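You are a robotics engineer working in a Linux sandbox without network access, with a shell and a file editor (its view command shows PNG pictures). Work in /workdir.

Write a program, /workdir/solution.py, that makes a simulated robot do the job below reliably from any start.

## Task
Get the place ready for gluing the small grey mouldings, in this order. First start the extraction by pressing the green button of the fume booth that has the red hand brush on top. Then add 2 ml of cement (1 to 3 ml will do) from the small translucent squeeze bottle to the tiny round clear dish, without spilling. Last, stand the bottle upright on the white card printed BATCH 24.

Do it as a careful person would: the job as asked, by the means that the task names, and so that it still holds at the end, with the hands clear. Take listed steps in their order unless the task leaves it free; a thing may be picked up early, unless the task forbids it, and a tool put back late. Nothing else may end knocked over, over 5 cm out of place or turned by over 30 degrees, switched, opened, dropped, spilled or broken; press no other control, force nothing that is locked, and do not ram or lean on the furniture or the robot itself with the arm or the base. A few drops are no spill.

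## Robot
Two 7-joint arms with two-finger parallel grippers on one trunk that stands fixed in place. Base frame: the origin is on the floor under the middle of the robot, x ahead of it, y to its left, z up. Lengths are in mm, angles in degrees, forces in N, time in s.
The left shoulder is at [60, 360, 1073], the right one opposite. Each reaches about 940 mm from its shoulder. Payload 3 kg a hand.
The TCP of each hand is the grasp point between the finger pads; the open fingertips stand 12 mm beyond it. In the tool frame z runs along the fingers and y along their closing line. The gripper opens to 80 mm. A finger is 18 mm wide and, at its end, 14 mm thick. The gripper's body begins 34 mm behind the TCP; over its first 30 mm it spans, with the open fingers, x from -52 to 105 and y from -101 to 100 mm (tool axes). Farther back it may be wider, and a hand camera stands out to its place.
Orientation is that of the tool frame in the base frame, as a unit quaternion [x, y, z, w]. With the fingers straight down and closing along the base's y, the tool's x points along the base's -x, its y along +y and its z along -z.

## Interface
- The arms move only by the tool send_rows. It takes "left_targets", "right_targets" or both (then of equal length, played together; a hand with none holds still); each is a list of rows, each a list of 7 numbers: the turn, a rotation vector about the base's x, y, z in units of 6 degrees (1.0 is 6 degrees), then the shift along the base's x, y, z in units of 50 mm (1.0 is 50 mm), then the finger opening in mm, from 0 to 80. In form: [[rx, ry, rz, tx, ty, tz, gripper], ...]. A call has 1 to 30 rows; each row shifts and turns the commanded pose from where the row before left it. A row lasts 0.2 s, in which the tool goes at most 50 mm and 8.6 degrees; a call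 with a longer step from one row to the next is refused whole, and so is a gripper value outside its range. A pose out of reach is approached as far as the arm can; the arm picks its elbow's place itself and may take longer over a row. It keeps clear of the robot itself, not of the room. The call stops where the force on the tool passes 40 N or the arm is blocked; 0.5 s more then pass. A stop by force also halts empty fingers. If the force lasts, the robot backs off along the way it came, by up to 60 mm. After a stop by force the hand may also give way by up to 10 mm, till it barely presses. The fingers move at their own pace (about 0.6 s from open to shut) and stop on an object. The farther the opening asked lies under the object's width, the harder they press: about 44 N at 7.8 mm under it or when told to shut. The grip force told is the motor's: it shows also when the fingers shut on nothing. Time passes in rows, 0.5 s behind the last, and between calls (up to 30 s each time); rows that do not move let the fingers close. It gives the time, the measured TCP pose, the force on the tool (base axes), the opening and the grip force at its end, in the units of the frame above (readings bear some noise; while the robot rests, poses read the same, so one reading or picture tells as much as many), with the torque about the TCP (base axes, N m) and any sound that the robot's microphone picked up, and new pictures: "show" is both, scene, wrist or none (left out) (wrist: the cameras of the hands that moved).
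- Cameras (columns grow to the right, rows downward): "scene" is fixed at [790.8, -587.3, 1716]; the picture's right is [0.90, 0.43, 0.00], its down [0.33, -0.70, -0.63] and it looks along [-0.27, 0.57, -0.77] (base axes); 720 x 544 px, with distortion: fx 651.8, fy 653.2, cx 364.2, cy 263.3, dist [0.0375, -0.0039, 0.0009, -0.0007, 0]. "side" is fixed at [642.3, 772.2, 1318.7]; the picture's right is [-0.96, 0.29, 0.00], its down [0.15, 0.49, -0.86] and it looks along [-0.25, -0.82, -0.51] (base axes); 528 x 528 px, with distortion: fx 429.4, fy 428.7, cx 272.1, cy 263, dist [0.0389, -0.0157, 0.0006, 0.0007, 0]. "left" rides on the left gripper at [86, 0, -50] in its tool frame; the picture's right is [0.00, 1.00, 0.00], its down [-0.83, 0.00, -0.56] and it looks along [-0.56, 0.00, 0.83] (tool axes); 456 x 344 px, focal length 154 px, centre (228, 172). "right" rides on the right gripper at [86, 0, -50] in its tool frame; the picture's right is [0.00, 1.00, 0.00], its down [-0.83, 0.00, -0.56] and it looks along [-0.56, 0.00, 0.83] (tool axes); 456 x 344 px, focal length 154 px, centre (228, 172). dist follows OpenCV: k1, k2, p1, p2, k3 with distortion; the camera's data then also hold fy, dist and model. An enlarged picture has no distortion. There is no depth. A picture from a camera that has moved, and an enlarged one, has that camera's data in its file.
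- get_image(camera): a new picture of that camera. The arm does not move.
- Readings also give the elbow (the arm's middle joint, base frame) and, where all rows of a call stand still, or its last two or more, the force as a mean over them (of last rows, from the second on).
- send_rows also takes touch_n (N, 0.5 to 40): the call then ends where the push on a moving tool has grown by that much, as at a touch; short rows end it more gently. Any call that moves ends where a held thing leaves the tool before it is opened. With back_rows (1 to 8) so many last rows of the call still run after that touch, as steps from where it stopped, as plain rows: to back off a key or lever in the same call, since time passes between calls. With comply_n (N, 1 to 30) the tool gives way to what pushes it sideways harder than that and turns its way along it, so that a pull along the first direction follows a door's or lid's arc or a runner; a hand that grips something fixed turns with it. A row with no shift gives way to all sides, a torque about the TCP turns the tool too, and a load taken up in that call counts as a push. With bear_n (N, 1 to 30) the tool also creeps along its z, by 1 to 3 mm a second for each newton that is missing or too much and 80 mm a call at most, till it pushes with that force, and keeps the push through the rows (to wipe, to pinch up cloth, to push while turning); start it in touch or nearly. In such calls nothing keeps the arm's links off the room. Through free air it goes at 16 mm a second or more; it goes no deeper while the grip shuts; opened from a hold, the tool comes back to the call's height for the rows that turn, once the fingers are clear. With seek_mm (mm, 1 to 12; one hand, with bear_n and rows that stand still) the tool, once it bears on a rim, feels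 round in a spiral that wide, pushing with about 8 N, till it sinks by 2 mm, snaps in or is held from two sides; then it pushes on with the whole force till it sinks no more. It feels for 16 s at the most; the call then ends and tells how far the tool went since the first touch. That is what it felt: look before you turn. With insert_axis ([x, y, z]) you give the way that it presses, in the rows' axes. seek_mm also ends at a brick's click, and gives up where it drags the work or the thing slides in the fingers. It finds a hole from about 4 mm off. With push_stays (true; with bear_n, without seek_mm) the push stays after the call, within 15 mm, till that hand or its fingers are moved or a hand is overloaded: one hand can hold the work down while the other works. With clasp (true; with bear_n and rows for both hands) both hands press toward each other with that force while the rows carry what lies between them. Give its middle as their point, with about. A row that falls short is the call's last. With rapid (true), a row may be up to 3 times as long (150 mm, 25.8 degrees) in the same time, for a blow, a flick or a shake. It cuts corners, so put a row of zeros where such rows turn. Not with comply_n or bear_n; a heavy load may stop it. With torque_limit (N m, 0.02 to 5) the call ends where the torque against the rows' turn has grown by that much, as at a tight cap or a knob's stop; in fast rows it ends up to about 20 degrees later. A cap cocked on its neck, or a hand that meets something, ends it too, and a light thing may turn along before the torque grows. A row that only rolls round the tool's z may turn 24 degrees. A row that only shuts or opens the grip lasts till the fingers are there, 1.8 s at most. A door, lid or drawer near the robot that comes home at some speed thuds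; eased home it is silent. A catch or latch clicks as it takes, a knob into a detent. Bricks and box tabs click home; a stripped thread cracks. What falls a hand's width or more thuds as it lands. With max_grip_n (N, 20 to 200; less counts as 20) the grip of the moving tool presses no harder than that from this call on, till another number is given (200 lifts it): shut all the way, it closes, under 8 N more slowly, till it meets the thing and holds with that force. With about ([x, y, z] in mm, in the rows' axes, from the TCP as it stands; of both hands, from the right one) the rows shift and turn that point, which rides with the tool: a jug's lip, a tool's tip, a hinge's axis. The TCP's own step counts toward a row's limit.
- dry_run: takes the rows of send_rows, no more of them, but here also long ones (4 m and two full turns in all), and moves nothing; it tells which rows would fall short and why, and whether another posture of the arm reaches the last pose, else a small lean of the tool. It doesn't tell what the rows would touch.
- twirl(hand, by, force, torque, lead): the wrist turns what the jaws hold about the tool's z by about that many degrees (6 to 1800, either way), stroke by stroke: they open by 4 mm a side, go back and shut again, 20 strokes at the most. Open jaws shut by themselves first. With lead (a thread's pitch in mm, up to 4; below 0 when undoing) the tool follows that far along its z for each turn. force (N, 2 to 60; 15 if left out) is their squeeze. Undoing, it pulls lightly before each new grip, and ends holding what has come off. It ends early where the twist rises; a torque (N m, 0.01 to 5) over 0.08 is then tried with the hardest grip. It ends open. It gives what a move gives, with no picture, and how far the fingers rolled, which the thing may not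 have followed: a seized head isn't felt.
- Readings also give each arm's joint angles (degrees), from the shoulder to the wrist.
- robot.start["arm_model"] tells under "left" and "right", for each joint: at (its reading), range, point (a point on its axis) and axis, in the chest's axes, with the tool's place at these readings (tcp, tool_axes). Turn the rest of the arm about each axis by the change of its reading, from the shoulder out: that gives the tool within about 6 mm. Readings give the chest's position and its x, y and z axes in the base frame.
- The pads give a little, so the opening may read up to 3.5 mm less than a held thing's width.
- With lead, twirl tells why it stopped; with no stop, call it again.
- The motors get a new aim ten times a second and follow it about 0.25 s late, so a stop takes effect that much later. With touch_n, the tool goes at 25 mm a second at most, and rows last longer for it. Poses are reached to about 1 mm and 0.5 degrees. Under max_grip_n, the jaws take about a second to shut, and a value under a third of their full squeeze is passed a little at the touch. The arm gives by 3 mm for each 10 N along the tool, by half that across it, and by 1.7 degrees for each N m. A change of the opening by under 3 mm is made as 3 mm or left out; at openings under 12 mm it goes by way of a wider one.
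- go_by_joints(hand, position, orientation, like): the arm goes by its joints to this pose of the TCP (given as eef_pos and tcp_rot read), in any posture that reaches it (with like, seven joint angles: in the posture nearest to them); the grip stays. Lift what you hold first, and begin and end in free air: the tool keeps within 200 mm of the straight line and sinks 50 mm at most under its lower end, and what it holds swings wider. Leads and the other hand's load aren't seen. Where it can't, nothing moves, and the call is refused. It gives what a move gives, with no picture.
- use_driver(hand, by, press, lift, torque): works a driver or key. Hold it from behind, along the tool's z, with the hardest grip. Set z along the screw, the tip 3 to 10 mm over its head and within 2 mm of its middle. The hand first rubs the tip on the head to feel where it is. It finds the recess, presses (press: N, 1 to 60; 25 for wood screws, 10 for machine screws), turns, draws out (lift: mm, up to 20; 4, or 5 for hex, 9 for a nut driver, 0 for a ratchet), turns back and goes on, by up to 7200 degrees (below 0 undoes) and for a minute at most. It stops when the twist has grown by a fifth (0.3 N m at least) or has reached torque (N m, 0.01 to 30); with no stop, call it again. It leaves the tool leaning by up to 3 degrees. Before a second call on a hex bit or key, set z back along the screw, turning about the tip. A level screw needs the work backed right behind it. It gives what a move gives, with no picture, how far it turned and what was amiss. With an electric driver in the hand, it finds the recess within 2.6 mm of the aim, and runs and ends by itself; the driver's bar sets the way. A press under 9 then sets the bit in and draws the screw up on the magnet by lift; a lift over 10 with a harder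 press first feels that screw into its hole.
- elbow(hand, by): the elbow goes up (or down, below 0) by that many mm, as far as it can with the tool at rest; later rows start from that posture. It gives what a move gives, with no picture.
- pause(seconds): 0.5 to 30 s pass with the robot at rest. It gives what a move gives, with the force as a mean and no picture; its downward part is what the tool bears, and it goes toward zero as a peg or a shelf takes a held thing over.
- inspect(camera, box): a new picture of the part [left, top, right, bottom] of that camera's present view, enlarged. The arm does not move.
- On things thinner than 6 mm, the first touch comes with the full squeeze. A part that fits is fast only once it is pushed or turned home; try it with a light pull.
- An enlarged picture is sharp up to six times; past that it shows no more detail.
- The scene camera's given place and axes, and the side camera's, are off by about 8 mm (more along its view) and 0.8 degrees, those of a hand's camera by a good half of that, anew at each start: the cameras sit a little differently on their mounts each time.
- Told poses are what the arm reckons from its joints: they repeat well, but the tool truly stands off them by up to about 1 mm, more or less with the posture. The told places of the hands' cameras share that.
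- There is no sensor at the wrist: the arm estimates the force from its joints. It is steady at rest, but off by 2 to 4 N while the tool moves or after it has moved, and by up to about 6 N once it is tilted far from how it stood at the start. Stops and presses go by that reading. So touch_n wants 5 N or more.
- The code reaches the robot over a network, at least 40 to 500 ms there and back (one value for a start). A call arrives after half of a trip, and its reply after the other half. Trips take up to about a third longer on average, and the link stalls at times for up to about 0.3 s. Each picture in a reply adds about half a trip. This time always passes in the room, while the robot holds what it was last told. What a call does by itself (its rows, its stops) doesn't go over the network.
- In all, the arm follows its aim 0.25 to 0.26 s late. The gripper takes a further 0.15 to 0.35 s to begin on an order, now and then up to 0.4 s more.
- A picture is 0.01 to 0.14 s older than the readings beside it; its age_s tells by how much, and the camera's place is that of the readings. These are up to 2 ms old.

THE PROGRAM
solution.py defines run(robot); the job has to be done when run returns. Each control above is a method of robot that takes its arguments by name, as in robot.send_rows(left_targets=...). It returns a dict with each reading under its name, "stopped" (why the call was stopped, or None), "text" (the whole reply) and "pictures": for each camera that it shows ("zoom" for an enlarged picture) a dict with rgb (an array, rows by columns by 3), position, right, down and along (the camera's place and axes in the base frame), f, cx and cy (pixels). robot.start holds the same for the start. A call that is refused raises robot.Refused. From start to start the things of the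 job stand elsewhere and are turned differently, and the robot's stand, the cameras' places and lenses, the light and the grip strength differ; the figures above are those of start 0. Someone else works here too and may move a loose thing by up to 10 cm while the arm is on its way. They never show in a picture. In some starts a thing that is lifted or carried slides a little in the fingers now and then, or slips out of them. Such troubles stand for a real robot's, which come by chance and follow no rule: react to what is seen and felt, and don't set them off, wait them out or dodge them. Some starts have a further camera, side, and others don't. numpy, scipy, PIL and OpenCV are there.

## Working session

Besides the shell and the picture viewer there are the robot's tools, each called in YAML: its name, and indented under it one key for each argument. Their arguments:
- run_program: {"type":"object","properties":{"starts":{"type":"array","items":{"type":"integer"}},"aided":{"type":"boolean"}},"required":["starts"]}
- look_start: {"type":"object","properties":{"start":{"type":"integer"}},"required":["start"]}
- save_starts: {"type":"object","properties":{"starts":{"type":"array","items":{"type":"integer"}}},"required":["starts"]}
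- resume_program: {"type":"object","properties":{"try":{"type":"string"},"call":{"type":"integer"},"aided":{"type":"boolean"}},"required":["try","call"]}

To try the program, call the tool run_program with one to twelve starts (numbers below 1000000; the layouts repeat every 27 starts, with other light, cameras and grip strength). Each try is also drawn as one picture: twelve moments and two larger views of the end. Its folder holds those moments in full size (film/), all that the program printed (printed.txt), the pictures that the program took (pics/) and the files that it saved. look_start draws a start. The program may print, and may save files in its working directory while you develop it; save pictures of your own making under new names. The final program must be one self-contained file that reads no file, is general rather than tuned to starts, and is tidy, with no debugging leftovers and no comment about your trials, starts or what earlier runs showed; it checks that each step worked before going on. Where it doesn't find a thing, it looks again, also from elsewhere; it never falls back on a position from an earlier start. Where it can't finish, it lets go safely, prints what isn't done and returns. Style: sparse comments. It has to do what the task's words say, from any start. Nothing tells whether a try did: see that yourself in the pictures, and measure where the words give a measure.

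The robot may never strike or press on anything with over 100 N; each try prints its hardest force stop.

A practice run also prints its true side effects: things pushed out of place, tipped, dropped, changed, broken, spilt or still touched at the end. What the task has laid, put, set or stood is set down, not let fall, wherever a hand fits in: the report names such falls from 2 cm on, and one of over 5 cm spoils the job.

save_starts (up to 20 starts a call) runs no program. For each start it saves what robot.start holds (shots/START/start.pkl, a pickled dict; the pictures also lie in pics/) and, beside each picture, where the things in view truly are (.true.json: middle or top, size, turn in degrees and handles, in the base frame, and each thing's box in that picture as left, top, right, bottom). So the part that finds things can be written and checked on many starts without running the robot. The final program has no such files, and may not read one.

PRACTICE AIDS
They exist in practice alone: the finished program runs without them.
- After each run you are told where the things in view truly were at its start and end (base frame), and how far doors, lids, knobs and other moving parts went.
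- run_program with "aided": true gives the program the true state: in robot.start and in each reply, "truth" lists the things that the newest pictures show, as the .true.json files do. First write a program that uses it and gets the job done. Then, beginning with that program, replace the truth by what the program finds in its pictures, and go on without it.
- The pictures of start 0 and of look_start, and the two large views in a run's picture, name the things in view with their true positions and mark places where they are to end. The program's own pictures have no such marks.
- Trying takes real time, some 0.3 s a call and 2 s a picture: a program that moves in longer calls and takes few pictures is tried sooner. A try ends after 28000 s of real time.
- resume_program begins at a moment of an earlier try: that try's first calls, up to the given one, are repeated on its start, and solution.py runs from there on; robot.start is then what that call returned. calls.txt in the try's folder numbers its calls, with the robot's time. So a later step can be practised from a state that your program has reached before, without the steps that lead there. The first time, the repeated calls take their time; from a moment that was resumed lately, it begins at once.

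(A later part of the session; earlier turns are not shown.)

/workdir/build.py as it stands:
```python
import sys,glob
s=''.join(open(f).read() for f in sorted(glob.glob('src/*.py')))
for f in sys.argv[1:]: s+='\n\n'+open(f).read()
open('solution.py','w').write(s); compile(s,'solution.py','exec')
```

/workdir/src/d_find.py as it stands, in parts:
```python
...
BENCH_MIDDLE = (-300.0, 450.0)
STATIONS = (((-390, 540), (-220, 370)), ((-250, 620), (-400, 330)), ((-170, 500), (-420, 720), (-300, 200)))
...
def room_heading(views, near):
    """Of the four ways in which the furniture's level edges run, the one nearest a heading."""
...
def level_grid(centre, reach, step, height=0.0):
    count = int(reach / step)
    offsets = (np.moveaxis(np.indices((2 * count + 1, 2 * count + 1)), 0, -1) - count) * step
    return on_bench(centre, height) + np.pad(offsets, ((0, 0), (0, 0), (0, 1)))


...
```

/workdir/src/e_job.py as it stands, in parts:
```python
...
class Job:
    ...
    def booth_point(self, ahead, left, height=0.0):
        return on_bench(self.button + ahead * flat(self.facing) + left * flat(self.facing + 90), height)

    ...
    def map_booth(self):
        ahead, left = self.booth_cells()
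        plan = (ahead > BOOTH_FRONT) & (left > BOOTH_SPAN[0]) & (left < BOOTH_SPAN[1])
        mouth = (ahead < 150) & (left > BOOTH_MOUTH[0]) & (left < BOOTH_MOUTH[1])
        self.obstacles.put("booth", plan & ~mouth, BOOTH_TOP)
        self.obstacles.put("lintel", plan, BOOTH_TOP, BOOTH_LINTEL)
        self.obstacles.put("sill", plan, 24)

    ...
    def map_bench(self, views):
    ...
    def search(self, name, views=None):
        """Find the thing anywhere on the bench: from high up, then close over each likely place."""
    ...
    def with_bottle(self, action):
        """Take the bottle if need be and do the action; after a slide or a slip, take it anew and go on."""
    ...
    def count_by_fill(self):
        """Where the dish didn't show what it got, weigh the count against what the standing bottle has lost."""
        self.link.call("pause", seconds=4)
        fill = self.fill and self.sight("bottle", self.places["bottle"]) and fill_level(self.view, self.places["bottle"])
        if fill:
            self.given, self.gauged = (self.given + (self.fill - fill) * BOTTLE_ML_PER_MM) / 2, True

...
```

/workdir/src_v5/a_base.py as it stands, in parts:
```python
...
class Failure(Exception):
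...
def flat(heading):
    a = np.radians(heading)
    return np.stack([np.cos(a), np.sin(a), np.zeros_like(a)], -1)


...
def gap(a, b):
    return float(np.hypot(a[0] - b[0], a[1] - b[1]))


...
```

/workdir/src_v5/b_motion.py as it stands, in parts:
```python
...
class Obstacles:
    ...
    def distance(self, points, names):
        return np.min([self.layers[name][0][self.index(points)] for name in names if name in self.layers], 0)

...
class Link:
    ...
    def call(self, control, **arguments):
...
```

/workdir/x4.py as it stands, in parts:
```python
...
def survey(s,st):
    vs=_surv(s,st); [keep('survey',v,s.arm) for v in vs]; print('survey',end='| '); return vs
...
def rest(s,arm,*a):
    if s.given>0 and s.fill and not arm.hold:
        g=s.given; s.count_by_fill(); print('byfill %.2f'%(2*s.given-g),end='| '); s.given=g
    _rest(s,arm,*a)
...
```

```bash
cd /workdir && sed -n 1,310p src/e_job.py
```

```text
GRIPS = ((66.0, 38.0), (63.0, 41.0))  # the hand's pitch, and the TCP's height on the bottle
CARRY, FIRM = 20.0, 20.0  # the foot's height on the way; the grip's force
LOOK_TILT, DRY_TILT, READY_TILT, WET_TILT = 38.0, 80.0, 95.5, 101.5  # cement comes from about 99 degrees on
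POUR_SHORT = 11.0  # the nozzle stays so far short of the dish's middle, as the jet carries on
ML_PER_NEWTON, DISH_ML_PER_MM, BOTTLE_ML_PER_MM = 0.12, 0.62, 1.27
LEAST_DOSE, GOOD_DOSE, MOST_DOSE = 1.2, 1.5, 2.2
# Rows with the nozzle down, before and during the squeeze, and the share of a stroke that comes out.
Dip = namedtuple("Dip", "before during share")
SHORT_DIP, LONG_DIP = Dip(2, 3, 0.4), Dip(4, 4, 0.62)
HEADINGS = np.arange(0.0, 360.0, 15.0)
STANCES = [(heading, tilt) for heading in HEADINGS for tilt in (0, 5, 10, 20)]
STANCE_BONUS = [-1.5 * tilt for _, tilt in STANCES]


class Hold:
    """How the bottle sits in the hand: the pitch at which it is upright, and its foot in tool axes."""

    def __init__(self, pitch, foot, bias=None, readings=()):
        self.pitch, self.foot, self.bias, self.readings = pitch, foot, bias, readings
        self.axes = attitude(0.0, pitch)
        self.tip = foot + BOTTLE_TIP * self.axes[2]

    def pose(self, point, heading, tilt=0.0, along=0.0):
        """The hand's pose that has the bottle's axis, so far above its foot, at the point."""
        pitch = self.pitch - tilt
        return pose(point - attitude(heading, pitch) @ (self.foot + along * self.axes[2]), heading, pitch)

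    def place(self, arm):
        return arm.read("eef_pos") + arm.tool @ self.foot

    def balls(self):
        ring = flat(np.arange(0.0, 360.0, 45.0))
        points = np.vstack([radius * ring + height * UP for height, radius in BOTTLE_RINGS])
        return np.c_[self.foot + points @ self.axes, np.zeros(len(points))]

    def measured(self, arm):
        """The hold as the camera shows it now; None if it shows no bottle."""
        tcp, tool = arm.read("eef_pos"), arm.tool
        view = arm.camera.look(tcp + 1.2 * self.balls()[:, :3] @ tool.T)
        found = find_held(view.reframed(self.place(arm), tool @ self.axes.T, hide_hand=False))
        if found is None:
            return None
        tip, shoulder = (self.foot + (point - BENCH * UP) @ self.axes for point in found)
        seen = np.degrees(np.arctan2(tip[0] - shoulder[0], shoulder[2] - tip[2]))
        sight = (tip - arm.camera.offset) / np.linalg.norm(tip - arm.camera.offset)
        # The standing bottle shows the camera's bias; its readings count only once the tip has jumped.
        bias, readings = self.bias, self.readings
        if bias is None:
            bias = seen - self.pitch
        elif abs(np.cross(tip - self.tip, sight)[1]) > 0.45:
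            readings = (seen - bias,)
        elif readings:
            readings += (seen - bias,)
        pitch = np.median(readings or self.pitch)
        return Hold(pitch, tip - BOTTLE_TIP * attitude(0.0, pitch)[2], bias, readings)

    def shift_to(self, other):
        return max(np.linalg.norm(other.foot - self.foot), np.linalg.norm(other.tip - self.tip))


class Pump:
    """Easing the grip lets air into the bottle, and shutting it drives cement out by the force's rise."""
    EASED, HIGHEST_EASED = 12.6, 14.5  # the gripper ignores a smaller stroke; a larger one overshoots the dish

    def __init__(self, arm):
        self.arm, self.stiffness, self.width = arm, 5.5, float(arm.read("opening"))

    def ease(self):
        for tolerance in (1.9, 1.9, 2.2, 2.6, 3.0, 3.5):
            eased = self.arm.fingers(self.width - self.EASED / self.stiffness, 5)
            if self.EASED - tolerance < eased < self.HIGHEST_EASED:
                return eased
            self.stiffness *= np.clip(eased / self.EASED, 0.6, 1.5) ** 0.75
            self.arm.fingers(SHUT, 6)
        raise Slid("the grip could not be eased")


def resting(point, tilt):
    """The middle of the foot of a tilted bottle whose rim rests at the point's height."""
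    return point + BOTTLE_RADIUS * np.sin(np.radians(tilt)) * UP


def grasp_route(point, heading, tilt, pitch, height):
    """Three poses up to a bottle that stands or lies with its foot at the point, and two that lift it."""
    hold, (ahead, _, down) = Hold(pitch, -height * attitude(0.0, pitch)[2]), attitude(heading, -tilt).T
    foot = resting(point, tilt)
    return ([hold.pose(foot - back * ahead - up * down, heading, tilt) for back, up in ((100, 40), (36, 22), (0, 0))]
            + [hold.pose(resting(point, left) + CARRY * UP, heading, left) for left in (tilt, tilt / 2)])


def over_dish(hold, dish, heading, lift, tilt):
    """The nozzle over the dish; the farther the bottle is tilted, the closer it comes to the bench."""
    c, s = np.cos(np.radians(tilt)), np.sin(np.radians(tilt))
    height = max(r * s + (BOTTLE_TIP - h) * c for h, r in BOTTLE_RINGS) + 3.5 + 0.3 * max(READY_TILT + 3 - tilt, 0) + lift
    return hold.pose(dish - POUR_SHORT * flat(heading) + height * UP, heading, tilt, BOTTLE_TIP)


def pour_route(hold, dish, come, heading, lift, tilts=()):
    """From upright before the dish, by a half tilt for a last look, to the nozzle over it."""
    return [hold.pose(dish - 85 * flat(come) + CARRY * UP, come),
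            hold.pose(dish - 45 * flat(come) + 99 * UP, come, LOOK_TILT, BOTTLE_TIP),
            *(over_dish(hold, dish, heading, lift, tilt) for tilt in (LOOK_TILT, 55, 70, DRY_TILT, *tilts))]


def set_route(hold, point, heading, tilt):
    """From before the point to just over it; a bottle that leans a little rights itself."""
    foot = resting(point, tilt)
    return [hold.pose(foot - back * flat(heading) + up * UP, heading, tilt) for back, up in ((80, CARRY), (0, CARRY), (0, 5))]


def carry_leads(start, goal):
    """Ways with the bottle low over the bench: straight, swerving, or a little higher."""
    middle = (start + goal) / 2
    shifts = [np.zeros(3), 25 * UP] + [size * flat(a) for a in (0.0, 90.0, 180.0, 270.0) for size in (70, 150)]
    return [[middle + [*shift, 0, 0], goal] for shift in shifts]


class Job:
    def __init__(self, robot):
        self.link, self.obstacles = Link(robot), Obstacles()
        self.arms = [Arm(self.link, side, self.obstacles) for side in ("right", "left")]
        cells, shoulder = self.obstacles.cells, self.arms[1].shoulder
        self.obstacles.put("robot", (cells[..., 0] < shoulder[0] + 100) & (np.abs(cells[..., 1]) < shoulder[1] + 100), 390)
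        self.obstacles.put("unseen", np.ones(Obstacles.SHAPE, bool), 90)
        self.arm, self.places = self.arms[0], dict.fromkeys(("bottle", "card", "dish"), np.full(3, np.inf))
        self.button = self.facing = self.pump = self.taken = self.came = self.lying = self.view = None
        self.fill, self.tilt = None, WET_TILT
        self.clicked, self.given, self.pumped, self.gauged = False, 0.0, 0.0, True

    def rest(self, arm, turn=0.0, pitch=0.0):
        arm.reach([pose([400, np.copysign(470, arm.shoulder[1]), BENCH + 460], 180 + turn, pitch)])

    # The extraction

    def start_extraction(self):
        for arm in self.arms:
            self.calibrate(arm)
        self.find_booth()
        self.press_button()

    def calibrate(self, arm):
        for turn, pitch in ((0, -35), (30, -35), (-30, -25), (0, 0)):
            self.rest(arm, turn, pitch)
            if arm.camera.calibrate():
                return
        print(f"The {arm.side} hand's camera is used at its told place.")

    def booth_point(self, ahead, left, height=0.0):
        return on_bench(self.button + ahead * flat(self.facing) + left * flat(self.facing + 90), height)

    def booth_cells(self):
        return [(self.obstacles.cells - self.button[:2]) @ flat(self.facing + a)[:2] for a in (0, 90)]

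    def map_booth(self):
        ahead, left = self.booth_cells()
        plan = (ahead > BOOTH_FRONT) & (left > BOOTH_SPAN[0]) & (left < BOOTH_SPAN[1])
        mouth = (ahead < 150) & (left > BOOTH_MOUTH[0]) & (left < BOOTH_MOUTH[1])
        self.obstacles.put("booth", plan & ~mouth, BOOTH_TOP)
        self.obstacles.put("lintel", plan, BOOTH_TOP, BOOTH_LINTEL)
        self.obstacles.put("sill", plan, 24)

    def find_booth(self):
        right, left = self.arms
        for arm, turn in ((right, 0), (right, -55), (right, -25), (left, 0), (left, 55), (right, 30), (right, -85)):
            self.rest(arm, turn, -35)
            view = arm.camera.look()
            for self.button in find_buttons(view):
                self.facing = room_heading([view], bearing(self.button))
                if self.sight_button(arm, 60) and self.brush_on_top(arm):
                    return self.map_booth()
        raise Failure("no booth with a green button and a red brush on top was found")

    def sight_button(self, arm, reach):
        view = arm.camera.look([self.button + (STOP_ABOVE + reach) * UP, self.button - reach * UP])
        for point in find_buttons(view):
            if gap(point, self.button) < 2 * reach:
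                self.button = point - BUTTON_DEPTH * flat(self.facing)
                return True
        return False

    def brush_on_top(self, arm):
        step = 2.0
        top = level_grid(self.booth_point(340, np.mean(BOOTH_SPAN)), 300, step, BOOTH_TOP + 50)
        colours, _ = arm.camera.look(top[::50, ::50].reshape(-1, 3)).sample(top)
        return tints(colours)["red"].sum() * step ** 2 > 1500

    def press_button(self):
        self.arm = arm = min(self.arms, key=lambda a: gap(a.shoulder, self.button))
        inward, fingertip = flat(self.facing), np.array([6.0, 0.0, 12.0])

        def stroke(heading, pitch):
            touch = self.button - attitude(heading, pitch) @ fingertip
            return [pose(touch + shift, heading, pitch) for shift in (30 * UP - 95 * inward, -22 * inward, 4 * inward)]

        def press(force):
            options = [(turn, pitch) for turn in (0, -10, 10, -20, 20) for pitch in (75, 69)]
            bonus = [-abs(turn) / 5 - (75 - pitch) / 3 for turn, pitch in options]
            _, way, _ = arm.choose([stroke(self.facing + turn, pitch) for turn, pitch in options], bonus, skip=("booth", "lintel"))
            arm.go(way)
            if not self.sight_button(arm, 40):
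                return self.find_booth()
            self.map_booth()
            back, near, home = stroke(*way[-1, 3:])
            arm.go([near], step=25)
            reply = arm.go([home + [*(12 * inward), 0, 0]], step=2, touch_n=force)
            self.clicked = "click" in str(reply.get("heard"))
            arm.go([near, back], step=25)

        for force in (12, 16, 20, 20):
            arm.fingers(SHUT)
            with suppress(Stopped):
                press(force)
            if self.clicked:
                arm.opening = OPEN
                return self.rest(arm)
        raise Failure("the green button did not click")

    # Finding the things on the bench

    def survey(self, stations):
        """Views down on the bench from places before the booth, given as (ahead, left)."""
        arm, views = self.arm, []
        options = [(turn, pitch) for turn in (0, -20, 20, -50, 50) for pitch in (17, 5)]
        for station in stations:
            target = self.booth_point(*station)
            try:
                arm.reach([arm.camera.stance(target, 450, self.facing + 180 + turn, pitch) for turn, pitch in options],
                          bonus=[-abs(turn) / 5 - (17 - pitch) / 3 for turn, pitch in options])
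            except NoWay:
                continue
            views.append(arm.camera.panorama())
        return views

    def map_bench(self, views):
        def level(height):
            return np.dstack([self.obstacles.cells, np.full(Obstacles.SHAPE, BENCH + height)])

        ahead, left = self.booth_cells()
        known = (ahead > -80) & (left > BOOTH_MOUTH[0]) & (left < BOOTH_MOUTH[1])
        for name, tint, top in (("tray", "yellow", 28), ("bin", "blue", 85)):
            samples = [view.sample(level(top)) for view in views]
            self.obstacles.put(name, hulls(np.any([tints(c)[tint] & seen for c, seen in samples], 0), 60), top)
        known |= np.any([seen for _, seen in samples], 0)
        self.obstacles.put("unseen", ~ndimage.binary_dilation(known, iterations=8), 90)
        self.obstacles.put("clutter", np.any([clutter(view, level(6)) for view in views], 0), 12)

    def visits(self, name, views):
        """Take the camera over the likeliest places for the thing in the views, one after the other."""
        if not views:
            return
        arm, kind, middle, reach = self.arm, KINDS[name], self.booth_point(*BENCH_MIDDLE), 420
        grid = level_grid(middle, reach, kind.coarse)
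        scores = np.array([kind.scorer(view, middle, reach, kind.coarse) for view in views])
        scores = (scores.max(0) + scores.sum(0) / np.maximum(sum(view.sample(grid)[1] for view in views), 1)) / 2
        scores[self.obstacles.distance(grid, ("tray", "bin", "sill", "bottle")) == 0] = 0
        for _ in range(kind.guesses):
            guess = grid[np.unravel_index(np.argmax(scores), scores.shape)]
            scores[np.linalg.norm(grid - guess, axis=-1) < kind.radius + 10] = 0
            try:
                arm.reach([arm.camera.stance(guess, 200 + kind.top, heading, pitch) for heading in HEADINGS[::2] for pitch in (30, 12)])
            except NoWay:
                continue
            yield guess

    def search(self, name, views=None):
        """Find the thing anywhere on the bench: from high up, then close over each likely place."""
        self.forget(name)
        for stations in STATIONS:
            views = views or self.survey(stations)
            if any(self.sight(name, guess) for guess in self.visits(name, views)):
                return
            if name == "bottle" and any(self.sight_fallen(guess) for guess in self.visits("fallen", views)):
                return
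            views = None
        raise Failure(f"the {name} was not found")

    def sight_fallen(self, near):
        """Look for the bottle lying with its foot near a point, and note where its nozzle points."""
        kind = KINDS["fallen"]
        area = near, kind.radius + 25, kind.fine
        scores, headings = fallen_fit(self.arm.camera.look(around(near, kind.radius + 15, high=kind.top)), *area)
        best = np.unravel_index(np.argmax(scores), scores.shape)
        if scores[best] > kind.least:
            self.note("bottle", level_grid(*area)[best])
            self.lying = headings[best]
        return scores[best] > kind.least

    def sight(self, name, near):
        """Look for the thing near a point, from where the hand is, and note its place."""
        kind = KINDS[name]
        on_card = name == "bottle" and gap(near, self.places["card"]) < CARD_SIZE[1] / 2 + 15
        base = CARD_TOP * on_card
        view = self.arm.camera.look(around(near, kind.radius + 18, base, base + kind.top))
        self.view = view.reframed(on_bench([0, 0], base), np.eye(3))
        score, place = best_place(kind.scorer, self.view, near, kind.radius + 45, kind.fine)
        # Less is asked of a thing that shows up just where it was before.
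        found = score > kind.least * (0.65 if gap(place, self.places[name]) < 4 else 1.0)
        if found:
            self.note(name, place + base * UP)
        return found

    def note(self, name, place):
        self.places[name] = place
        self.obstacles.layers.pop("lost " + name, None)
        if name == "bottle":
            self.lying = None
        if name != "dish":
            self.obstacles.erase("clutter", self.obstacles.disc(place, BOTTLE_RADIUS + 9))
```

```bash
cd /workdir && sed -n 310,600p src/e_job.py; cat dev.py x4.py; cat t_fb.py
```

```text
            self.obstacles.erase("clutter", self.obstacles.disc(place, BOTTLE_RADIUS + 9))
        self.obstacles.put(name, self.obstacles.disc(place, KINDS[name].radius + 2) & (name != "card"), KINDS[name].top + 1)

    def forget(self, name):
        """Rise clear of whatever stands on the bench, as the thing may be anywhere."""
        here = self.arm.pose
        self.obstacles.layers.pop(name, None)
        if here[2] < BENCH + 150:
            goals = [pose(on_bench(here, 150) - back * flat(self.facing), *here[3:]) for back in (0, 50, 100)]
            self.arm.reach(goals, bonus=[0, -5, -10], leads=straight)
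        self.obstacles.put("lost " + name, np.ones(Obstacles.SHAPE, bool), KINDS[name].top + 3)

    def still_there(self, name, tolerance):
        """Whether the thing is seen where it was; if not, its new place is found, with the hand empty."""
        expected, held = self.places[name], self.arm.hold
        if self.sight(name, expected):
            return gap(self.places[name], expected) <= tolerance
        if held:
            self.put_back()
        self.search(name)
        if held:
            self.pick_up()
        return False

    # Handling the bottle

    def with_bottle(self, action):
        """Take the bottle if need be and do the action; after a slide or a slip, take it anew and go on."""
        for _ in range(6):
            try:
                try:
                    if not self.arm.hold:
                        self.pick_up()
                    return action()
                except Slid:
                    self.stand_aside()
            except Stopped:
                self.arm.fingers(SHUT if self.arm.hold else OPEN, 6)
            except Slipped:
                self.let_go()
                self.search("bottle")
        raise Failure("the bottle kept slipping, or the arm kept being stopped")

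    def let_go(self):
        self.arm.hold = None
        self.arm.fingers(OPEN, 5)

    def check_hold(self, limit=7.0):
        """Note how the bottle sits in the hand, and see that it has not slid since it was taken."""
        arm = self.arm
        hold = arm.hold.measured(arm) or arm.hold.measured(arm)
        if hold is None:
            raise Slid("the bottle is not seen in the fingers")
        arm.hold = hold
        if self.taken.shift_to(hold) > limit or abs(arm.read("opening") - self.pump.width) > 2:
            raise Slid("the bottle moved in the fingers")

    def carry(self, way):
        """Follow the way in short legs, so that a bottle which has slid is not dragged far."""
        arm = self.arm
        path = arm.path(way, 20, 6)
        feet = np.vstack([arm.pose, path])
        feet = feet[:, :3] + attitude(feet[:, 3], feet[:, 4]) @ arm.hold.foot
        travel = np.cumsum(np.linalg.norm(np.diff(feet, axis=0), axis=1))
        for leg in np.split(path, np.flatnonzero(np.diff(travel // 45)) + 1):
            arm.go(leg, step=25)
            self.check_hold()

    def pick_up(self):
        arm = self.arm
        for _ in range(5):
            tilt, headings = (0.0, HEADINGS) if self.lying is None else (90.0, [self.lying])
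            grips = [(heading, tilt, *grip) for heading in headings for grip in GRIPS]
            bonus = [-8.0 * (grip[2:] != GRIPS[0]) for grip in grips]
            index, way, _ = arm.choose([grasp_route(self.places["bottle"], *grip) for grip in grips], bonus, skip=("bottle",))
            arm.go(way)
            if not tilt and not self.still_there("bottle", 8):
                continue
            place = self.places["bottle"]
            if not (tilt or self.given or self.fill):
                self.fill = fill_level(self.view, place)
            route = grasp_route(place, way[-1, 3], *grips[index][1:])
            arm.go(route[1:3], step=15)
            planned = Hold(arm.pose[4] + tilt, (resting(place, tilt) - arm.read("eef_pos")) @ arm.tool)
            seen = planned.measured(arm)
            if seen is None or planned.shift_to(seen) > 7 or abs(seen.bias) > 4:
                arm.go(route[1::-1], step=15)
                if tilt:
                    self.search("bottle")
                continue
            arm.hold, self.taken, self.came = seen, seen, way[-1, 3]
            self.obstacles.layers.pop("bottle")
            arm.fingers(SHUT, 8, max_grip_n=FIRM)
            self.pump = Pump(arm)
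            arm.go(route[3:], step=10, turn=5)
            return self.check_hold()
        raise Failure("the bottle could not be picked up")

    def stand_aside(self):
        """Stand the bottle where it has come down, or on the nearest bare spot back toward its old place."""
        arm = self.arm
        if arm.read("opening") < 12:
            raise Slipped("the fingers are empty")
        foot, home = arm.hold.place(arm), self.places["bottle"]
        tilt = arm.hold.pitch - arm.pose[4]
        if foot[2] < BENCH + 10 and abs(tilt) < 18:
            return self.lower(on_bench(foot), arm.pose[3], tilt)
        spots = np.linspace(on_bench(foot), home, 8)
        bare = self.obstacles.distance(spots, ("clutter", "dish", "tray", "bin", "sill")) > BOTTLE_RADIUS + 10
        spot = next((spot for spot in spots[bare] if gap(spot, self.places["card"]) > 100), home)
        index, way, _ = arm.choose([set_route(arm.hold, spot, *option)[1:] for option in STANCES], STANCE_BONUS, carry_leads, ["clutter"])
        arm.go(way, step=25, turn=6)
        self.lower(spot, way[-1, 3], STANCES[index][1])

    def lower(self, point, heading, tilt):
        """Set the bottle down by touch, draw back, and see where it stands."""
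        arm = self.arm
        for force in (7, 10, 14):
            arm.go([set_route(arm.hold, point, heading, tilt)[-1] - [0, 0, 7, 0, 0]], step=2, touch_n=force)
            arm.hold = arm.hold.measured(arm) or arm.hold
            if arm.pose[2] < set_route(arm.hold, point, heading, tilt)[-1][2]:
                break
        self.let_go()
        self.note("bottle", point)
        first, *backs = (arm.pose + [*(up * UP - back * flat(heading)), 0, 0] for back, up in ((36, 22), (100, 40), (70, 70), (40, 110)))
        arm.go([first], step=15)
        with suppress(NoWay):
            arm.reach(backs, bonus=[0, -10, -20], leads=straight)
        if not self.sight("bottle", point):
            self.search("bottle")

    # The cement

    def add_cement(self):
        self.arm = min(self.arms, key=lambda a: gap(a.shoulder, self.booth_point(*BENCH_MIDDLE)))
        views = self.survey(STATIONS[0])
        if not views:
            raise Failure("the bench could not be looked over")
        self.facing = room_heading(views, self.facing)
        self.map_booth()
        self.map_bench(views)
        # The bottle may be moved meanwhile, so it is looked at again before the hand comes down.
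        for name in ("bottle", "card", "dish", "bottle"):
            self.search(name, views)
        for _ in range(4):
            self.with_bottle(self.pour)
            if not self.gauged:
                self.with_bottle(self.put_back)
                self.count_by_fill()
            if self.given >= LEAST_DOSE:
                return
            self.tilt += 1.5 * (self.given < self.pumped / 2)
        raise Failure(f"only about {self.given:.1f} ml were added")

    def put_back(self):
        """Stand the bottle where it was taken, if possible from the same side."""
        arm, home = self.arm, self.places["bottle"]
        bonus = np.add(STANCE_BONUS, [-abs(wrap(heading - self.came)) / 8 for heading, _ in STANCES])
        index, way, _ = arm.choose([set_route(arm.hold, home, *option)[1:] for option in STANCES], bonus, carry_leads)
        self.carry(way)
        self.lower(home, way[-1, 3], STANCES[index][1])

    def count_by_fill(self):
        """Where the dish didn't show what it got, weigh the count against what the standing bottle has lost."""
        self.link.call("pause", seconds=4)
        fill = self.fill and self.sight("bottle", self.places["bottle"]) and fill_level(self.view, self.places["bottle"])
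        if fill:
            self.given, self.gauged = (self.given + (self.fill - fill) * BOTTLE_ML_PER_MM) / 2, True

    def plan_pour(self):
        """The way to the dish, the poses over it and the nozzle's lift; in a tight spot, from a finer choice."""
        arm, tilts = self.arm, (90, READY_TILT, self.tilt + 0.5)
        for step, swings, lifts in ((15, (0, -35, 35), (0, 4, 8)), (5, (0, -35, 35, -70, 70), (2, 5, 8, 12))):
            options = [(heading + swing, heading, lift) for heading in range(0, 360, step) for swing in swings for lift in lifts]
            plans = [pour_route(arm.hold, self.places["dish"], *option, tilts) for option in options]
            try:
                index, way, rest = arm.choose(plans, [-abs(a - b) / 12 - 2 * lift for a, b, lift in options],
                                              carry_leads, opening=self.pump.width)
                return way, rest, options[index][2]
            except NoWay:
                self.check_hold(limit=2.5)
        raise NoWay("the bottle cannot be brought over the dish")

    def pour(self):
        arm = self.arm
        for _ in range(8):
            if self.given >= GOOD_DOSE:
                return
            hold = arm.hold
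            way, rest, lift = self.plan_pour()
            come, heading = way[-1, 3], rest[-1, 3]
            self.carry(way)
            arm.go(rest[:2], step=15, turn=5)
            self.check_hold()
            if hold.shift_to(arm.hold) > 4 or not self.still_there("dish", 6):
                continue
            route = pour_route(arm.hold, self.places["dish"], come, heading, lift)
            arm.go(route[2:], step=10, turn=4)
            finished = self.dose(heading, lift)
            arm.go(route[-2::-1], step=10, turn=5)
            if finished:
                return
            self.check_hold()
        raise Failure(f"only about {self.given:.1f} ml were added")

    def dose(self, heading, lift):
        """Dip till there is enough or the count is in doubt; False if the dish or the held bottle has moved."""
        arm, planned, before, pumped = self.arm, self.arm.hold, self.given, self.pumped
        there, level = self.read_dish()
        first, shown, unseen = self.gauged and level, before, 0
        for _ in range(10):
            eased = self.pump.ease()
            seen = arm.hold.measured(arm)
            if not there or seen is None or planned.shift_to(seen) > 3:
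                arm.fingers(SHUT, 6)
                return False
            arm.hold = seen
            dip = SHORT_DIP if first or self.given > LEAST_DOSE else LONG_DIP
            gain = dip.share * ML_PER_NEWTON * max(self.dip(heading, lift, dip) - eased, 0)
            self.given, self.pumped, unseen = self.given + gain, self.pumped + gain, unseen + 1
            there, level = self.read_dish()
            if first and level:
                self.given = before + (level - first) * DISH_ML_PER_MM
                gain, shown, unseen = (self.given - shown) / unseen, self.given, 0
            self.gauged = not unseen and shown - before > self.pumped - pumped - 1.2
            # A first thin film hides the level, and so does a dish that is brim full.
            doubt = first and not self.gauged and (level or shown > 0.9)
            if doubt or self.given >= (LEAST_DOSE if self.given + gain > MOST_DOSE else GOOD_DOSE):
                break
        return True

    def dip(self, heading, lift, dip):
        """Squeeze in one brief dip, since cement may run by itself while the nozzle points down."""
        arm, ready = self.arm, self.tilt - (WET_TILT - READY_TILT)
        down = [*np.linspace(DRY_TILT, ready, 6)[1:], ready, ready]
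        tilts = [*down, *(self.tilt - 0.3 * (row % 2) for row in range(dip.before + dip.during)), *np.linspace(ready, DRY_TILT, 5)]
        arm.follow(np.array([over_dish(arm.hold, self.places["dish"], heading, lift, tilt) for tilt in tilts]), shut_from=len(down) + dip.before)
        return float(arm.read("grip_force"))

    def read_dish(self):
        """Whether the dish is still under the nozzle, and the cement's level in it."""
        dish, kind = self.places["dish"], KINDS["dish"]
        self.link.call("pause", seconds=2.5)
        view = self.arm.camera.look(around(dish, DISH_RADIUS + 7, high=DISH_TOP))
        score, place = best_place(kind.scorer, view, dish, 2 * DISH_RADIUS, kind.fine)
        there = score > kind.least / 3 and gap(place, dish) < 5
        return there, dish_level(view, dish) if there else None

    # The card

    def stand_bottle(self):
        for _ in range(3):
            self.with_bottle(self.set_on_card)
            if self.lying is None and gap(self.places["bottle"], self.places["card"]) < 15:
                return self.rest(self.arm)
        raise Failure("the bottle did not stay on the middle of the card")

    def set_on_card(self):
        arm = self.arm
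        for _ in range(5):
            plans = [set_route(arm.hold, self.places["card"] + CARD_TOP * UP, *option) for option in STANCES]
            index, way, _ = arm.choose(plans, STANCE_BONUS, carry_leads)
            hold = arm.hold
            self.carry(way)
            if hold.shift_to(arm.hold) < 4 and self.still_there("card", 8):
                stance = self.places["card"] + CARD_TOP * UP, way[-1, 3], STANCES[index][1]
                self.carry(set_route(arm.hold, *stance)[1:2])
                return self.lower(*stance)
        raise Failure("the card did not stay in its place")

    def give_up(self):
        """Stand the bottle down if it is held, let go, and take the hand away."""
        for action in [self.stand_aside] * bool(self.arm.hold) + [self.let_go, partial(self.rest, self.arm)]:
            try:
                action()
            except Failure as failure:
                print(f"While clearing the hand: {failure}.")


def run(robot):
    job = Job(robot)
    steps = [("starting the extraction", job.start_extraction), ("adding the cement", job.add_cement),
             ("standing the bottle on the card", job.stand_bottle)]
    for index, (_, step) in enumerate(steps):
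        try:
            step()
        except Failure as failure:
            print(f"Not done: {', '.join(name for name, _ in steps[index:])}; {failure}.")
            return job.give_up()
    print(f"Done: the extraction is on, about {job.given:.1f} ml were added, and the bottle stands on the card.")


import pickle as _pk
np.set_printoptions(precision=1, suppress=True, linewidth=200)
TRUTH = {}
_call = Link.call
def _note(reply):
    T = reply.get('truth') or []
    for t in (T['things'] if isinstance(T, dict) else T): TRUTH[t['name']] = t
def _call2(self, control, **a):
    r = _call(self, control, **a); _note(r); return r
Link.call = _call2
def thing(k):
    for n, t in TRUTH.items():
        if k in n: return t
_N = [0]
def keep(name, view, arm=None, **more):
    _N[0] += 1
    d = dict(rgb=view.rgb, position=view.position, axes=view.axes, f=view.f, centre=view.centre, truth={k: thing(k) for k in ('green start button of the left', 'bottle', 'dish', 'card')}, **more)
    if arm: d.update(tcp=arm.read('eef_pos'), tool=arm.tool, opening=float(arm.read('opening')), side=arm.side)
    _pk.dump(d, open(f'{_N[0]:02d}_{name}.pkl', 'wb'))
# logging wrappers round the real program (works aided or not)
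LOG=[]
def _t(s): return f"{s.link.state['time']:.0f}"
_look=Camera.look
def look(s,points=None): s.last=v=_look(s,points); return v
Camera.look=look
_bp=best_place
def best_place(*a):
    r=_bp(*a); _bp.last=r; return r
_sight=Job.sight
def sight(s,name,near):
    ok=_sight(s,name,near); sc,p=_bp.last; t=thing(name); keep(name,s.arm.camera.last,s.arm,near=near,score=sc,place=p)
    print(f"{_t(s)} {name[0]}{'' if ok else ' NO'} {sc:.2f}", f"e{gap(p,t['centre']):.1f}" if t else p[:2], f"d{gap(p,near):.0f}" if gap(p,near)>6 else '',end='| '); return ok
Job.sight=sight
_meas=Hold.measured
def measured(s,arm):
    h=_meas(s,arm); keep('hold',arm.camera.last,arm,hold=(s.pitch,s.foot))
    print('h NO|' if h is None else f"h{s.shift_to(h):.1f} p{h.pitch:.0f} {h.foot}|" if s.shift_to(h)>2.5 else f'j{h.pitch-s.pitch:+.1f} ' if len(h.readings)==1 else '.',end=''); return h
Hold.measured=measured
_surv=Job.survey
def survey(s,st):
    vs=_surv(s,st); [keep('survey',v,s.arm) for v in vs]; print('survey',end='| '); return vs
Job.survey=survey
_fing=Arm.fingers
def fingers(s,o,rows=4,**k):
    f=_fing(s,o,rows,**k)
    if s.hold: print(f'{f:.1f}' if o==0 else f'({f:.1f})',end=' ')
    return f
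Arm.fingers=fingers
_sq=Job.dose
def dose(s,*t):
    print('\nDOSE h%.0f l%d'%t,end=' '); r=_sq(s,*t); print(f"given {s.given:.2f}/{s.pumped:.2f}",end='| '); return r
_dip=Job.dip
def dip(s,*a): f=_dip(s,*a); print(f'>{f:.1f}',end=' '); return f
Job.dip=dip
Job.dose=dose
_go=Arm.go
def go(s,route,step=40.,turn=7.,**k):
    st={a:b for a,b in s.link.state.items() if a!='pictures'}; p0=s.pose; q0=s.read('joint angles')
    try: r=_go(s,route,step,turn,**k)
    except Failure as f:
        print('EXC',f,'from',p0,q0,'to',np.array(route)[-1],'at',s.pose,s.read('joint angles'),s.read('force'),s.read('opening'),end='| ')
        _pk.dump(dict(state=st,end={a:b for a,b in s.link.state.items() if a!='pictures'},route=route,start=s.link.robot.start,layers=s.obstacles.layers,places=JOB[0].places,side=s.side),open('exc%d.dat'%_N[0],'wb')); raise
    if step==2 and s.hold: print('touch' if r['stopped'] else 'notouch',f"{s.pose[2]-route[0][2]-2:.1f}",end='| ')
    return r
Arm.go=go
JOB=[]; _init=Job.__init__
def init(s,robot): _note(robot.start); _init(s,robot); JOB.append(s)
Job.__init__=init
_cal=Camera.calibrate
def calibrate(s):
    o=s.offset; ok=_cal(s)
    if not ok: print('CAL NO',end='| '); keep('pads',s.last,s.arm)
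    return ok
Camera.calibrate=calibrate
_cl=dish_level
def dish_level(v,dish):
    l=_cl(v,dish); s=JOB[0]; keep('level',v,s.arm,place=dish,tilt=s.tilt); print('L',l and round(l,1),end='| '); return l
_ch=Arm.choose
def choose(s,*a,**k):
    try: return _ch(s,*a,**k)
    except NoWay:
        if s.hold or k.get('skip')==('bottle',): _pk.dump(dict(state={k:v for k,v in s.link.state.items() if k!='pictures'},start=s.link.robot.start,layers=s.obstacles.layers,hold=s.hold and s.hold.__dict__,places=JOB[0].places,plans=a[0],side=s.side),open('noway.dat','wb')); print('NOWAY',end='| ')
        raise
Arm.choose=choose
_sa=Job.stand_aside
def stand_aside(s): print('ASIDE',end='| '); _sa(s)
Job.stand_aside=stand_aside
_fl=fill_level
def fill_level(v,p):
    f=_fl(v,p); print('FILL',f and round(f,2),end='| '); return f
_rest=Job.rest
def rest(s,arm,*a):
    if s.given>0 and s.fill and not arm.hold:
        g=s.given; s.count_by_fill(); print('byfill %.2f'%(2*s.given-g),end='| '); s.given=g
    _rest(s,arm,*a)
Job.rest=rest
from tl import *
def wall(v,c,R,hd,H,A=np.arange(-70,70,.5)):
    return v.sample(c+R*flat(hd+A)+H[:,None,None]*UP)[0]
ims=[]
for f in sys.argv[1:]:
    v=load(f); c=v.d['place']; _,c=best_place(partial(round_scores,[(BOTTLE_TIP,r) for r in NOZZLE_RADII]),v,c,6,.08)
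    H=np.arange(36,-6,-.15); im=wall(v,c,20.5,bearing(v.position-c),H); im=(im-im.min((0,1)))/np.ptp(im,axis=(0,1))*255
    ims+= [label(v.rgb,v.name+' %s'%fill_level(v,c)),cv2.resize(im.astype(np.uint8),(456,344))]
show(ims,4,400)
```

```bash
cd /workdir && cat > e.py <<'EOF'
# calibration: dose blind onto bare bench, the report tells the ml
_pp=Job.plan_pour
def plan_pour(s):
    if not hasattr(s,'faked'):
        s.faked=True; d=s.places['dish']
        g=level_grid(d,200,5.0); free=s.obstacles.distance(g,("clutter","dish","tray","bin","sill","booth"))
        ok=(free>45)&(np.linalg.norm((g-s.places['card'])[...,:2],axis=-1)>110)&(np.linalg.norm((g-s.places['bottle'])[...,:2],axis=-1)>60)
        ahead=(g-s.button)@flat(s.facing); ok&=(ahead<-120)&(ahead>-420)
        dist=np.where(ok,np.linalg.norm(g-d,axis=-1),1e9); s.places['dish']=g[np.unravel_index(np.argmin(dist),dist.shape)]
        print('FAKE',s.places['dish'],end='| ')
    return _pp(s)
Job.plan_pour=plan_pour
_st=Job.still_there
Job.still_there=lambda s,n,t: True if n=='dish' else _st(s,n,t)
def read_dish(s): s.link.call("pause", seconds=2.5); return True,None
Job.read_dish=read_dish
def add_cement(s):
    s.arm = min(s.arms, key=lambda a: gap(a.shoulder, s.booth_point(*BENCH_MIDDLE)))
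    views = s.survey(STATIONS[0]); s.facing = room_heading(views, s.facing); s.map_booth(); s.map_bench(views)
    for name in ("bottle", "card", "dish", "bottle"): s.search(name, views)
    s.with_bottle(s.pour); s.with_bottle(s.put_back); g=s.given; s.count_by_fill(); print('MODEL %.2f BYFILL %.2f'%(g,2*s.given-g)); s.given=0
    s.rest(s.arm); raise Failure('end')
Job.add_cement=add_cement
Job.press_button=lambda s: None
EOF
python build.py dev.py x4.py e.py; ls runs | tail -3; ls runs/066* | head -30
```

```text
066_start212
066_start217
066_start230
runs/066_start190:
01_survey.pkl
02_survey.pkl
03_bottle.pkl
04_card.pkl
05_dish.pkl
06_bottle.pkl
07_bottle.pkl
08_hold.pkl
09_hold.pkl
10_hold.pkl
11_hold.pkl
12_hold.pkl
13_hold.pkl
14_hold.pkl
15_hold.pkl
16_dish.pkl
17_level.pkl
18_hold.pkl
19_level.pkl
20_hold.pkl
21_level.pkl
22_hold.pkl
23_level.pkl
24_hold.pkl
25_level.pkl
26_hold.pkl
27_hold.pkl
28_hold.pkl
29_hold.pkl
```

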